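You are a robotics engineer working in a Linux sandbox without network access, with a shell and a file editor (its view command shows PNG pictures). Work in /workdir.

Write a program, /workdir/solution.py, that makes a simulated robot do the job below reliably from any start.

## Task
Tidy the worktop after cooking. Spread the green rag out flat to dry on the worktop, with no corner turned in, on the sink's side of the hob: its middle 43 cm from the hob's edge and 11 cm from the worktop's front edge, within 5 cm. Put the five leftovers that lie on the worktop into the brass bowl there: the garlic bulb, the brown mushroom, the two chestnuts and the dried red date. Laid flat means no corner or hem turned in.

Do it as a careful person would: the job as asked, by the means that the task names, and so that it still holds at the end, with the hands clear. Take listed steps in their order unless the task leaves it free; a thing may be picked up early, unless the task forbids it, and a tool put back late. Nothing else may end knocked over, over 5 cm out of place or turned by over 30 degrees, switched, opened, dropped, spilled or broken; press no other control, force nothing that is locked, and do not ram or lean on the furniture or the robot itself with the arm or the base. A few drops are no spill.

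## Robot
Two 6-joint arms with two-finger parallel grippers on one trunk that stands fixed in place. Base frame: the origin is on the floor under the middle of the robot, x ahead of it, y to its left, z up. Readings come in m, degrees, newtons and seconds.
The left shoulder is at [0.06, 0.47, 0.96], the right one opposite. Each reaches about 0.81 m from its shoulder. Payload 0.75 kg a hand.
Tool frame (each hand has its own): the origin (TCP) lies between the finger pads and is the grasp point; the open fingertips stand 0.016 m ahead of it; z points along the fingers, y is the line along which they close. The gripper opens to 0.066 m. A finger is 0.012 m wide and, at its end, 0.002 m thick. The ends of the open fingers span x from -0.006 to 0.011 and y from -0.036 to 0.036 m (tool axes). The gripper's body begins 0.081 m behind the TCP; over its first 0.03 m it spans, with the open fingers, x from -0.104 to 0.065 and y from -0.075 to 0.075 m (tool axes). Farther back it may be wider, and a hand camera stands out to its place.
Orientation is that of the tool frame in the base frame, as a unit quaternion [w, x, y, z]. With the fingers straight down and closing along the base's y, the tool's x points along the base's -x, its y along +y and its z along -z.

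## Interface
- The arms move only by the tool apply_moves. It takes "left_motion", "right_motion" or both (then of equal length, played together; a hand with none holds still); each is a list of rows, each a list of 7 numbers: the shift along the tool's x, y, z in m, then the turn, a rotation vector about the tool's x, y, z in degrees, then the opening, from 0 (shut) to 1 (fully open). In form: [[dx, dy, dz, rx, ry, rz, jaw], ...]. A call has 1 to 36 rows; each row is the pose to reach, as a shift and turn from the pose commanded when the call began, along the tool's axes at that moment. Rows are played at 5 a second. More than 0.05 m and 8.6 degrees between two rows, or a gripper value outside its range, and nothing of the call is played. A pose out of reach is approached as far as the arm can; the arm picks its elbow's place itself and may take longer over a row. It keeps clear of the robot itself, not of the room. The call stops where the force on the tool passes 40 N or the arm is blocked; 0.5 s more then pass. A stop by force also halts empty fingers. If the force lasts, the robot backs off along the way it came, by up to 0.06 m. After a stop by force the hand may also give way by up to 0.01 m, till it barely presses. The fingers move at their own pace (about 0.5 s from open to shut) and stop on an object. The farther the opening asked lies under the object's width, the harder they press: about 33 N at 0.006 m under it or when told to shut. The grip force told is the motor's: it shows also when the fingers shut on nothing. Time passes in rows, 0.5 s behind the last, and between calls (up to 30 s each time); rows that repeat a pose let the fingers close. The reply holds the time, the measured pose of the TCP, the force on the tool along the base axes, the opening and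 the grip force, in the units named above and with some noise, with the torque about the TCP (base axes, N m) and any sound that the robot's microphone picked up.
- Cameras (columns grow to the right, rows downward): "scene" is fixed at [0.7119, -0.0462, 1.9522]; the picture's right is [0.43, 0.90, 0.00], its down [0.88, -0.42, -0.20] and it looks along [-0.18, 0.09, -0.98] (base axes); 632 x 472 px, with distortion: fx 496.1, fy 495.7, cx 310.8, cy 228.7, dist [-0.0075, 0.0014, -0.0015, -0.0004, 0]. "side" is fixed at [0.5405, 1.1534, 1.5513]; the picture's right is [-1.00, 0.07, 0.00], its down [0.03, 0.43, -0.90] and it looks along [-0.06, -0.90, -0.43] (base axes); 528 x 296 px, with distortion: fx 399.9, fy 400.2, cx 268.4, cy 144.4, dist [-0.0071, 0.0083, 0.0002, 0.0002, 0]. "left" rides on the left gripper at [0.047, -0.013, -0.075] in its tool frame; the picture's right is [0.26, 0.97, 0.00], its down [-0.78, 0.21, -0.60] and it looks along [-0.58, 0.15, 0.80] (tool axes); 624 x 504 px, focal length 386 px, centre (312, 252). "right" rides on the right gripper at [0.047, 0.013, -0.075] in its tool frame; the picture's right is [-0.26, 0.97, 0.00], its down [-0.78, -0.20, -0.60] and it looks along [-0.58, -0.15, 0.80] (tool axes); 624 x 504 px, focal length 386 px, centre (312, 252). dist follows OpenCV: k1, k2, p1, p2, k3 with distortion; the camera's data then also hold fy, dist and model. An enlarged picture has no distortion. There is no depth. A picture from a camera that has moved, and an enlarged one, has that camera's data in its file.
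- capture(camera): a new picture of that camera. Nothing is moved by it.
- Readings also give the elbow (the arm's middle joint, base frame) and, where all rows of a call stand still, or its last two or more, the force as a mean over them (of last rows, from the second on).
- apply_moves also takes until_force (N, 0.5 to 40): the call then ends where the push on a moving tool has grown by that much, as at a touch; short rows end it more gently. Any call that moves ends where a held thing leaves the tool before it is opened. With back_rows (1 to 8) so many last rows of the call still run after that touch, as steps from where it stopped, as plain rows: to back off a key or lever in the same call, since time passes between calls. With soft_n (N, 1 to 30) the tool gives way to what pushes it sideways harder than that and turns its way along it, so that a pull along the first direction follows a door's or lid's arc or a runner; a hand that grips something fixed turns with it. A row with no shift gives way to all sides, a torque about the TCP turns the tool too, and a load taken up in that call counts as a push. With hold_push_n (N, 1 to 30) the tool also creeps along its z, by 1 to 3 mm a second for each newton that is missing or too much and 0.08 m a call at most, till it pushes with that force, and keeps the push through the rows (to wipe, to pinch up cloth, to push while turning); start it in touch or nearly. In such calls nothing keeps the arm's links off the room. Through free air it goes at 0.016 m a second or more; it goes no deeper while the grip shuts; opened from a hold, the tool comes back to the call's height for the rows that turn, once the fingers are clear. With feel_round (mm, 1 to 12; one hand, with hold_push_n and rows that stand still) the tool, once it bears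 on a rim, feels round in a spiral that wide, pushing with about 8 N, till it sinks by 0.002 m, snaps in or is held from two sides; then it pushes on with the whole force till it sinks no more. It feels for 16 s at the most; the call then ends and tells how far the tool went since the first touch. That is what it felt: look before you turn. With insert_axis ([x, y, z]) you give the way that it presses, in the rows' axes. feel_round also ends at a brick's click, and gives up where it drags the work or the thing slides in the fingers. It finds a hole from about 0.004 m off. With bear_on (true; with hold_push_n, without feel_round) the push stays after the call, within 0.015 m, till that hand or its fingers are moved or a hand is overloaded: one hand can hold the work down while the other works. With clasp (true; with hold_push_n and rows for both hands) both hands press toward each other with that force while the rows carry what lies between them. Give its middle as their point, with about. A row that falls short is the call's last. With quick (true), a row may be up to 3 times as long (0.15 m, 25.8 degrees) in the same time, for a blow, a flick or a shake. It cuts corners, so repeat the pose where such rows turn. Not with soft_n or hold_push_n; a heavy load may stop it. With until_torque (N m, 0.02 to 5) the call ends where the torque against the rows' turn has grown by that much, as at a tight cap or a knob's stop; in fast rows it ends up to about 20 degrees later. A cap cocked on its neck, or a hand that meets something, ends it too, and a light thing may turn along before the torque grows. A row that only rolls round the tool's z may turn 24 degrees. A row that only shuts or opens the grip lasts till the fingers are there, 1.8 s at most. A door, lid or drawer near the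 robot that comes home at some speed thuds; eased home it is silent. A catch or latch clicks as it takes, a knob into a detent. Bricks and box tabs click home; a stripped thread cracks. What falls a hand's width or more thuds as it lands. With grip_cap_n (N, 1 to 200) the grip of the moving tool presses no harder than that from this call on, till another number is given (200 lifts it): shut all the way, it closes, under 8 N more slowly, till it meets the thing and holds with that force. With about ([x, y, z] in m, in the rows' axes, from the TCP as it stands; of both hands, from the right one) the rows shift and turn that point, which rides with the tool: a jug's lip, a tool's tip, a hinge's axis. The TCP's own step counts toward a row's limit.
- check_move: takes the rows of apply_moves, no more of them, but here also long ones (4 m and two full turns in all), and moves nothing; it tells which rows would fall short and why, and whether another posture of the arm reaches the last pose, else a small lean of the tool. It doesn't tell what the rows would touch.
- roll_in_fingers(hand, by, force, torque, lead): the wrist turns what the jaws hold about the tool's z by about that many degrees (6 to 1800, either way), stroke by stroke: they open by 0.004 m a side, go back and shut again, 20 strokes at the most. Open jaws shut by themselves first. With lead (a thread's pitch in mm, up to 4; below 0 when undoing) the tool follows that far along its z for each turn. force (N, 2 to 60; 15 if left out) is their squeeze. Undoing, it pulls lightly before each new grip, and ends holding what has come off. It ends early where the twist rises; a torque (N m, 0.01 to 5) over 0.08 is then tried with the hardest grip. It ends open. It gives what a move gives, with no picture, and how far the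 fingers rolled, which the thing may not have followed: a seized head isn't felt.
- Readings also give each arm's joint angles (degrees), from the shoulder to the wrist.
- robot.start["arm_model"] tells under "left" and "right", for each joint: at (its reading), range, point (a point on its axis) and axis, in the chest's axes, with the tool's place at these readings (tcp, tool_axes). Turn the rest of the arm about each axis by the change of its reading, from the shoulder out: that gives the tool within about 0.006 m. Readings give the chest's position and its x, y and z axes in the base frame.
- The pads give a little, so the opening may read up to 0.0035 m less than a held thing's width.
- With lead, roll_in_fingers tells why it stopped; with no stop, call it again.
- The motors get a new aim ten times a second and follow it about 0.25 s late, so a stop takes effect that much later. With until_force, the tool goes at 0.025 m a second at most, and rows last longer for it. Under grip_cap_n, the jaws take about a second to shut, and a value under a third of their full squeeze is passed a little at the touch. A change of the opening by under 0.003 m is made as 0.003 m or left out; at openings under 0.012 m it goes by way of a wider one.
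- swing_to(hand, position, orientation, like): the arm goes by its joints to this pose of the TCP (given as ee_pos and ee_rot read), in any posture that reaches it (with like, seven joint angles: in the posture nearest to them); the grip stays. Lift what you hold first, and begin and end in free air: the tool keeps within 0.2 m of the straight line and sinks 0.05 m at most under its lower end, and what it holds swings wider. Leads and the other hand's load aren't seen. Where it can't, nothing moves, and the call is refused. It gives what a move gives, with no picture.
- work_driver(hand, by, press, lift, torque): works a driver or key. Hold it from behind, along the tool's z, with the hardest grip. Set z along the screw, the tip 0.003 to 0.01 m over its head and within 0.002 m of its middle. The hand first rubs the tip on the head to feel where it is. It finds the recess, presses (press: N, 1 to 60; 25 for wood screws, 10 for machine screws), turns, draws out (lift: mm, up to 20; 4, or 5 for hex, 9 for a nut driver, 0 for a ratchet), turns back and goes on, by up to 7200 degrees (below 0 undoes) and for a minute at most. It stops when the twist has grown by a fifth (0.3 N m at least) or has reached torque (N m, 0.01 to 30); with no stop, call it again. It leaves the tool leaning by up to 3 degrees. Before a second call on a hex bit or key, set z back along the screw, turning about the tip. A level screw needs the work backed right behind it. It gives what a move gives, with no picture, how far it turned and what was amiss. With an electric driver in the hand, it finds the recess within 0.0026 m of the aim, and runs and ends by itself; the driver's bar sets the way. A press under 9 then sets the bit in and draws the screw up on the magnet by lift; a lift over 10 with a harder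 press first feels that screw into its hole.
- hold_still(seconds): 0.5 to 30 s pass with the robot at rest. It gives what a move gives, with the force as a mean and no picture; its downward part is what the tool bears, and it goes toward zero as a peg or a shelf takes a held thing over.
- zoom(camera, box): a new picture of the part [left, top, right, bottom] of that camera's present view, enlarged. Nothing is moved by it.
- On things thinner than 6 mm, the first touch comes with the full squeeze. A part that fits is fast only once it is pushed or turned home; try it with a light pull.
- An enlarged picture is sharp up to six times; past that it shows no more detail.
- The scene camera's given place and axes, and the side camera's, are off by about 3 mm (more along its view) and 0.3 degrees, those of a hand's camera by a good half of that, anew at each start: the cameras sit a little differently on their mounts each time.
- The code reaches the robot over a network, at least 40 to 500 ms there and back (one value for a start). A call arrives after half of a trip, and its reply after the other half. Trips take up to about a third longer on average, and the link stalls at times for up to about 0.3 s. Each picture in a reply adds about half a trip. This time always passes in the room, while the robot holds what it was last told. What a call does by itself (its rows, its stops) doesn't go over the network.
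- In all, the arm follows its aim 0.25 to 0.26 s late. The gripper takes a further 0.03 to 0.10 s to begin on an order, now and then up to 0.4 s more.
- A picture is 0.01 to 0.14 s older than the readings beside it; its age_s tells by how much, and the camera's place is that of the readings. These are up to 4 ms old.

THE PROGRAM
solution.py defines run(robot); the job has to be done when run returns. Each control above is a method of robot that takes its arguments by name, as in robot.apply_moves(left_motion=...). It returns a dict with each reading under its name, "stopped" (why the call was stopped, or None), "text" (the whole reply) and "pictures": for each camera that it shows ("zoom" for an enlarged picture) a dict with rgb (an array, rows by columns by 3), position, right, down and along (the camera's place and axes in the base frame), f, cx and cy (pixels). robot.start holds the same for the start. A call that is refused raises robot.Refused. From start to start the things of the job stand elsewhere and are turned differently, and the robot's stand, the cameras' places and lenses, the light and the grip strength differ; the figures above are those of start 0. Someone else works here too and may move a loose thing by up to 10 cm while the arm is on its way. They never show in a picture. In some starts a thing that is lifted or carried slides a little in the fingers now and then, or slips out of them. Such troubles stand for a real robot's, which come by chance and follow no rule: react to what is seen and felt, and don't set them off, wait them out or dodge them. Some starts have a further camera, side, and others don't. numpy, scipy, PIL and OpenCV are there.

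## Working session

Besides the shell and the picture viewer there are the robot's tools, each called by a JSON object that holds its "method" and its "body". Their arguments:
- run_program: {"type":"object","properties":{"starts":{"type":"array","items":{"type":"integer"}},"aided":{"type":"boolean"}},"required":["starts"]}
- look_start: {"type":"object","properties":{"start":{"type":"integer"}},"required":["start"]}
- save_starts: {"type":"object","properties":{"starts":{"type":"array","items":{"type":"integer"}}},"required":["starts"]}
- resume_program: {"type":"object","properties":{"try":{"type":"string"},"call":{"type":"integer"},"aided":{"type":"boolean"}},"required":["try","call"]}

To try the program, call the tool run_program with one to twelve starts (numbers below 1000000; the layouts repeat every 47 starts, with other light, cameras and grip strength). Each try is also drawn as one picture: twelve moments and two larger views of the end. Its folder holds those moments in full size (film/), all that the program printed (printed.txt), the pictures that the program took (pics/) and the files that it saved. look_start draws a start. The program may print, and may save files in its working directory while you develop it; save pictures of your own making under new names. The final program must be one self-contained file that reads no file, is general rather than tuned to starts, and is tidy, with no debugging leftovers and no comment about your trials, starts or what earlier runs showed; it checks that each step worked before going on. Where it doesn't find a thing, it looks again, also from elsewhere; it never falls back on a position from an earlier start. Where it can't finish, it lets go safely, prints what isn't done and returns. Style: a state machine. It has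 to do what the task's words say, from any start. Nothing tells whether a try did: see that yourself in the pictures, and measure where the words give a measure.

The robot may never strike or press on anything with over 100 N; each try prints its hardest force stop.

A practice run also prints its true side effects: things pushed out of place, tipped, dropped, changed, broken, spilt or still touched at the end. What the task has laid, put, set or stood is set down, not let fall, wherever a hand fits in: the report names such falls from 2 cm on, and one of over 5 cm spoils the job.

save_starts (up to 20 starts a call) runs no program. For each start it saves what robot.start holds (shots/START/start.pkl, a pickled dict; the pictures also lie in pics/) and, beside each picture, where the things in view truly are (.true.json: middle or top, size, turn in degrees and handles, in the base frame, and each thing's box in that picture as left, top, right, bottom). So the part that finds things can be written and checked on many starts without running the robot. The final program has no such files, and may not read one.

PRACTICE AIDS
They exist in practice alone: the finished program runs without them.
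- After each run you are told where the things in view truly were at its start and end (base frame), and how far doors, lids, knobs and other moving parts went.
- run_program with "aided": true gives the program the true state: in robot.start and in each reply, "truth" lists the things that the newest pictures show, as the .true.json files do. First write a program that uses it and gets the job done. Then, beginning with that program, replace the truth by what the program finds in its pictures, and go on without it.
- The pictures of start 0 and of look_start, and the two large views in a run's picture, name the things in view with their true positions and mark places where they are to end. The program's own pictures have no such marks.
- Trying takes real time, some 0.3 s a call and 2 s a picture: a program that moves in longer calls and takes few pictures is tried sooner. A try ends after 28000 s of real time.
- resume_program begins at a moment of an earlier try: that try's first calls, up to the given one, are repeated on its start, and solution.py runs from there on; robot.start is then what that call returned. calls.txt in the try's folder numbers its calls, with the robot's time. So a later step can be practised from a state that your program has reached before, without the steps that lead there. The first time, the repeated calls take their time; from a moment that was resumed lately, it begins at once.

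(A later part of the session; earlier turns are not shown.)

{"method": "run_program", "body": {"starts": [0,2,8,26], "aided": true}}

```text
start 0: the program ran to its end; ended at 207 s after 115 calls; force stops 0; side effects: none; picture: runs/008_start0/film.png
truly, at the start (base frame, m): green rag middle [0.56, 0.299, 0.881], its own corners [[0.495, 0.359, 0.881], [0.528, 0.216, 0.881], [0.625, 0.239, 0.881], [0.591, 0.381, 0.881]], 100% lying open; worktop top [0.64, -0.1, 0.88], turned -90.0 degrees; dried jujube middle [0.485, -0.275, 0.888], turned -90.0 degrees; brass bowl middle [0.515, -0.114, 0.908], turned -90.0 degrees; garlic bulb middle [0.597, -0.22, 0.898], turned -6.0 degrees; shiitake mushroom middle [0.566, 0.041, 0.897], turned -33.0 degrees; chestnut middle [0.485, 0.075, 0.89], turned -90.0 degrees; chestnut middle [0.485, 0.13, 0.89], turned -90.0 degrees
truly, at the end (base frame, m): green rag middle [0.588, 0.093, 0.881], its own corners [[0.542, 0.169, 0.881], [0.534, 0.021, 0.881], [0.633, 0.017, 0.881], [0.64, 0.163, 0.881]], 100% lying open; worktop top [0.64, -0.1, 0.88], turned -90.0 degrees; dried jujube middle [0.51, -0.096, 0.892], turned -27.0 degrees; brass bowl middle [0.515, -0.114, 0.908], turned -90.0 degrees; garlic bulb middle [0.527, -0.085, 0.916], turned -10.0 degrees; shiitake mushroom middle [0.516, -0.132, 0.911], turned -14.0 degrees; chestnut middle [0.534, -0.104, 0.894], turned -120.0 degrees; chestnut middle [0.491, -0.111, 0.9], turned -92.0 degrees
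truly, parts that move: top kitchen drawer slides from 0 (shut) to 400 (open) mm: 0 at the start, 0 to 0 on the way, 0 at the end; tap lever turns from 0 (shut) to 55 (open) degrees: 0 at the start, 0 to 0 on the way, 0 at the end
rag off by 0.007207459102072811 left: [] in bowl: ['mushroom', 'chestnut', 'garlic']

start 2: the program ran to its end; ended at 191 s after 115 calls; force stops 0; side effects: none; picture: runs/008_start2/film.png
truly, at the start (base frame, m): green rag middle [0.56, 0.199, 0.881], its own corners [[0.495, 0.259, 0.881], [0.528, 0.116, 0.881], [0.625, 0.14, 0.881], [0.591, 0.281, 0.881]], 100% lying open; worktop top [0.64, -0.2, 0.88], turned -90.0 degrees; dried jujube middle [0.485, -0.375, 0.888], turned -90.0 degrees; brass bowl middle [0.515, -0.214, 0.908], turned -90.0 degrees; garlic bulb middle [0.585, -0.322, 0.898], turned 3.0 degrees; shiitake mushroom middle [0.641, -0.094, 0.897], turned -73.0 degrees; chestnut middle [0.485, -0.025, 0.89], turned -90.0 degrees; chestnut middle [0.485, 0.03, 0.89], turned -90.0 degrees
truly, at the end (base frame, m): green rag middle [0.581, 0.001, 0.881], its own corners [[0.537, 0.079, 0.881], [0.525, -0.069, 0.881], [0.624, -0.076, 0.881], [0.635, 0.07, 0.881]], 100% lying open; worktop top [0.64, -0.2, 0.88], turned -90.0 degrees; dried jujube middle [0.502, -0.205, 0.892], turned -27.0 degrees; brass bowl middle [0.515, -0.214, 0.908], turned -90.0 degrees; garlic bulb middle [0.49, -0.213, 0.918], turned 83.0 degrees; shiitake mushroom middle [0.533, -0.225, 0.916], turned -63.0 degrees; chestnut middle [0.53, -0.206, 0.894], turned -154.0 degrees; chestnut middle [0.515, -0.234, 0.892], turned 112.0 degrees
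truly, parts that move: top kitchen drawer slides from 0 (shut) to 400 (open) mm: 0 at the start, 0 to 0 on the way, 0 at the end; tap lever turns from 0 (shut) to 55 (open) degrees: 0 at the start, 0 to 0 on the way, 0 at the end
rag off by 0.009850554821098966 left: [] in bowl: ['mushroom', 'garlic']

start 8: the simulator could not run this start; take another

start 26: the program ran to its end; ended at 256 s after 131 calls; force stops 0; side effects: none; picture: runs/008_start26/film.png
truly, at the start (base frame, m): green rag middle [0.61, 0.299, 0.881], its own corners [[0.545, 0.359, 0.881], [0.578, 0.216, 0.881], [0.675, 0.24, 0.881], [0.641, 0.381, 0.881]], 100% lying open; worktop top [0.69, -0.1, 0.88], turned -90.0 degrees; dried jujube middle [0.535, -0.275, 0.888], turned -90.0 degrees; brass bowl middle [0.565, -0.114, 0.908], turned -90.0 degrees; garlic bulb middle [0.616, -0.273, 0.898], turned -164.0 degrees; shiitake mushroom middle [0.612, 0.077, 0.897], turned 89.0 degrees; chestnut middle [0.535, 0.075, 0.89], turned -90.0 degrees; chestnut middle [0.535, 0.13, 0.89], turned -90.0 degrees
truly, at the end (base frame, m): green rag middle [0.633, 0.09, 0.881], its own corners [[0.583, 0.164, 0.881], [0.585, 0.016, 0.881], [0.684, 0.018, 0.881], [0.681, 0.164, 0.881]], 100% lying open; worktop top [0.69, -0.1, 0.88], turned -90.0 degrees; dried jujube middle [0.57, -0.098, 0.892], turned -44.0 degrees; brass bowl middle [0.565, -0.114, 0.908], turned -90.0 degrees; garlic bulb middle [0.582, -0.099, 0.917], turned -178.0 degrees; shiitake mushroom middle [0.548, -0.121, 0.912], turned 112.0 degrees; chestnut middle [0.58, -0.129, 0.894], turned -144.0 degrees; chestnut middle [0.557, -0.112, 0.936], turned -56.0 degrees
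truly, parts that move: top kitchen drawer slides from 0 (shut) to 400 (open) mm: 0 at the start, 0 to 0 on the way, 0 at the end; tap lever turns from 0 (shut) to 55 (open) degrees: 0 at the start, 0 to 0 on the way, 0 at the end
The bowl has been moved.
rag off by 0.001143850858553051 left: [] in bowl: ['mushroom', 'chestnut', 'garlic']
```

```bash
cd /workdir; ls runs | tail -5; ls runs/008_start8 2>/dev/null; grep -v '^   locate' runs/008_start26/debug.txt | grep -v '^move\|^  \[\|^STATE\|^look.*surprise' | cut -c1-330
```

```text
007_start5
008_start0
008_start2
008_start26
008_start8
debug.txt
pics
printed.txt
solution.py
survey00.jpg
TRUTH [('rag', 0.61, 0.299, 0.881, 1.0), ('jujube', 0.535, -0.275, 0.888, 0), ('bowl', 0.565, -0.114, 0.908, 0), ('bulb', 0.616, -0.273, 0.898, 10), ('mushroom', 0.612, 0.077, 0.897, 0), ('chestnut', 0.535, 0.075, 0.89, 0), ('chestnut', 0.535, 0.13, 0.89, 0)]
SURVEY 0 rag (array([0.088, 0.638]), array([0.1  , 0.149], dtype=float32)) bowl [ 0.566 -0.116] [('date', 0.537, -0.276), ('mushroom', 0.613, 0.075), ('chestnut', 0.535, 0.128), ('chestnut', 0.535, 0.073), ('garlic', 0.618, -0.272)] in: []
PLAN mushroom left worktop at [0.609 0.078 0.915] yaw -36 tilt 40 width 0.012 open 0.036 cost 1.2 7.0 release [ 0.552 -0.011  0.916] tilt 40.0
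still there mushroom 36 36 0
descend miss [0.3 0.7 1.3]
grip left 0.0 t 22.9 jaw 0.0095 11.5
place miss [-0.1 -0.5  1.8]
grip left 0.025500000000000002 t 31.6 jaw 0.0254 0.1
TRUTH [('rag', 0.61, 0.299, 0.881, 1.0), ('jujube', 0.535, -0.275, 0.888, 0), ('bowl', 0.565, -0.114, 0.908, 0), ('bulb', 0.616, -0.273, 0.898, 10), ('mushroom', 0.556, -0.011, 0.897, 0), ('chestnut', 0.535, 0.075, 0.89, 0), ('chestnut', 0.535, 0.13, 0.89, 0)]
SURVEY 1 rag (array([0.088, 0.638]), array([0.1  , 0.149], dtype=float32)) bowl [ 0.566 -0.116] [('date', 0.537, -0.276), ('mushroom', 0.557, -0.013), ('chestnut', 0.535, 0.128), ('chestnut', 0.535, 0.073), ('garlic', 0.617, -0.272)] in: []
PLAN slide [0.6   0.268 0.901] [0.617 0.063 0.901] tilt 40.0
still there rag 30 30 0
descend miss [ 0.7 -0.6  6.2]
slide miss [ 0.5 -1.8 -2.6]
TRUTH [('rag', 0.633, 0.09, 0.881, 1.0), ('jujube', 0.535, -0.275, 0.888, 0), ('bowl', 0.565, -0.114, 0.908, 0), ('bulb', 0.616, -0.273, 0.898, 10), ('mushroom', 0.556, -0.011, 0.897, 0), ('chestnut', 0.535, 0.075, 0.89, 0), ('chestnut', 0.535, 0.13, 0.89, 0)]
SURVEY 2 rag (array([0.111, 0.43 ]), array([0.1  , 0.148], dtype=float32)) bowl [ 0.566 -0.116] [('date', 0.537, -0.276), ('mushroom', 0.557, -0.013), ('chestnut', 0.535, 0.128), ('chestnut', 0.535, 0.073), ('garlic', 0.618, -0.272)] in: []
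  direct date ('right', np.float64(0.1), np.float64(2.9))
PLAN date right bowl at [ 0.538 -0.276  0.898] yaw 4 tilt 0 width 0.021 open 0.045 cost 0.1 2.9 release [ 0.57  -0.108  0.914] tilt 24.0
still there date 60 60 0
descend miss [ 0.   0.6 -0.5]
grip right 0.0 t 78.1 jaw 0.0189 9.5
still there bowl 39 36 3
place miss [-0.4  1.2 -0.6]
grip right 0.0349 t 90.0 jaw 0.0349 0.0
TRUTH [('rag', 0.633, 0.09, 0.881, 1.0), ('jujube', 0.571, -0.102, 0.892, 0), ('bowl', 0.565, -0.114, 0.908, 0), ('bulb', 0.616, -0.273, 0.898, 10), ('mushroom', 0.556, -0.011, 0.897, 0), ('chestnut', 0.535, 0.075, 0.89, 0), ('chestnut', 0.535, 0.13, 0.89, 0)]
SURVEY 3 rag (array([0.111, 0.429]), array([0.1  , 0.148], dtype=float32)) bowl [ 0.566 -0.116] [('mushroom', 0.557, -0.013), ('chestnut', 0.535, 0.128), ('chestnut', 0.535, 0.073), ('garlic', 0.618, -0.272)] in: ['date']
  direct chestnut ('left', np.float64(0.4), np.float64(12.8))
  direct chestnut ('right', np.float64(2.6), np.float64(5.6))
PLAN chestnut right bowl at [0.531 0.071 0.899] yaw 49 tilt 48 width 0.03 open 0.054 cost 2.6 5.6 release [ 0.566 -0.114  0.926] tilt 24.0
still there chestnut 50 50 0
descend miss [ 0.2 -0.1  0.3]
grip right 0.0 t 111.3 jaw 0.0283 11.0
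still there bowl 42 30 0
place miss [-0.  -0.2 -1.9]
grip right 0.0443 t 122.3 jaw 0.0443 0.0
TRUTH [('rag', 0.633, 0.09, 0.881, 1.0), ('jujube', 0.572, -0.099, 0.892, 0), ('bowl', 0.565, -0.114, 0.908, 0), ('bulb', 0.616, -0.273, 0.898, 10), ('mushroom', 0.556, -0.011, 0.897, 0), ('chestnut', 0.569, -0.124, 0.895, 42), ('chestnut', 0.535, 0.13, 0.89, 0)]
SURVEY 4 rag (array([0.111, 0.43 ]), array([0.1  , 0.148], dtype=float32)) bowl [ 0.566 -0.116] [('mushroom', 0.557, -0.013), ('chestnut', 0.535, 0.128), ('garlic', 0.618, -0.272)] in: ['date']
  direct chestnut ('left', np.float64(0.4), np.float64(12.8))
  direct mushroom ('right', np.float64(2.4), np.float64(4.7))
PLAN mushroom right bowl at [ 0.551 -0.014  0.915] yaw 7 tilt 48 width 0.012 open 0.03 cost 2.4 4.7 release [ 0.552 -0.124  0.929] tilt 16.0
still there mushroom 27 27 0
descend miss [0.1 0.4 1.5]
grip right 0.0 t 142.9 jaw 0.0099 10.9
still there bowl 50 42 6
place miss [-0.3  2.3  3. ]
grip right 0.0259 t 154.9 jaw 0.0258 0.1
TRUTH [('rag', 0.633, 0.09, 0.881, 1.0), ('jujube', 0.571, -0.099, 0.892, 0), ('bowl', 0.565, -0.114, 0.908, 0), ('bulb', 0.616, -0.273, 0.898, 10), ('mushroom', 0.549, -0.121, 0.911, 14), ('chestnut', 0.58, -0.129, 0.894, 0), ('chestnut', 0.535, 0.13, 0.89, 0)]
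SURVEY 5 rag (array([0.111, 0.43 ]), array([0.1  , 0.148], dtype=float32)) bowl [ 0.566 -0.116] [('chestnut', 0.535, 0.128), ('garlic', 0.618, -0.272)] in: ['date', 'mushroom']
  direct chestnut ('left', np.float64(0.4), np.float64(11.7))
  direct garlic ('right', np.float64(0.8), np.float64(4.3))
PLAN garlic right bowl at [ 0.616 -0.274  0.9  ] yaw 50 tilt 16 width 0.049 open 0.066 cost 0.8 4.3 release [ 0.582 -0.104  0.926] tilt 24.0
still there garlic 60 47 11
descend miss [-0.8  1.4 -0.4]
grip right 0.0 t 175.6 jaw 0.0481 10.7
look right FAILED
still there bowl 33 17 12
place miss [-0.8  0.7 -0.6]
grip right 0.0641 t 186.2 jaw 0.064 0.1
TRUTH [('rag', 0.633, 0.09, 0.881, 1.0), ('jujube', 0.57, -0.098, 0.892, 0), ('bowl', 0.565, -0.114, 0.908, 0), ('bulb', 0.582, -0.099, 0.917, 25), ('mushroom', 0.548, -0.121, 0.912, 11), ('chestnut', 0.58, -0.129, 0.894, 0), ('chestnut', 0.535, 0.13, 0.89, 0)]
SURVEY 6 rag (array([0.111, 0.43 ]), array([0.1  , 0.148], dtype=float32)) bowl [ 0.566 -0.116] [('chestnut', 0.535, 0.128)] in: ['mushroom', 'garlic']
  direct chestnut ('left', np.float64(0.4), np.float64(10.5))
PLAN chestnut left worktop at [0.533 0.128 0.9  ] yaw -48 tilt 36 width 0.03 open 0.054 cost 1.2 6.8 release [0.553 0.009 0.9  ] tilt 36.0
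still there chestnut 60 60 0
descend miss [ 0.2 -0.9  1. ]
grip left 0.0 t 206.9 jaw 0.0288 10.7
place miss [-1.1 -0.8  0.3]
grip left 0.0448 t 215.8 jaw 0.0447 0.0
TRUTH [('rag', 0.633, 0.09, 0.881, 1.0), ('jujube', 0.57, -0.098, 0.892, 0), ('bowl', 0.565, -0.114, 0.908, 0), ('bulb', 0.582, -0.099, 0.917, 25), ('mushroom', 0.548, -0.121, 0.912, 11), ('chestnut', 0.58, -0.129, 0.894, 0), ('chestnut', 0.554, 0.014, 0.89, 0)]
SURVEY 7 rag (array([0.111, 0.43 ]), array([0.1  , 0.148], dtype=float32)) bowl [ 0.566 -0.116] [('chestnut', 0.554, 0.012)] in: ['mushroom', 'garlic']
  direct chestnut ('right', np.float64(2.4), np.float64(6.9))
PLAN chestnut right bowl at [0.543 0.011 0.898] yaw 8 tilt 52 width 0.033 open 0.057 cost 2.4 6.9 release [ 0.55  -0.119  0.947] tilt 24.0
still there chestnut 60 60 0
descend miss [0.1 0.7 0.1]
grip right 0.0 t 237.9 jaw 0.0323 10.9
still there bowl 53 37 0
place miss [0.5 1.  1. ]
grip right 0.0483 t 247.8 jaw 0.0483 0.1
TRUTH [('rag', 0.633, 0.09, 0.881, 1.0), ('jujube', 0.57, -0.098, 0.892, 0), ('bowl', 0.565, -0.114, 0.908, 0), ('bulb', 0.582, -0.099, 0.917, 25), ('mushroom', 0.548, -0.121, 0.912, 12), ('chestnut', 0.58, -0.129, 0.894, 0), ('chestnut', 0.557, -0.112, 0.936, 27)]
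SURVEY 8 rag (array([0.111, 0.429]), array([0.1  , 0.148], dtype=float32)) bowl [ 0.566 -0.116] [] in: ['mushroom', 'chestnut', 'garlic']
```

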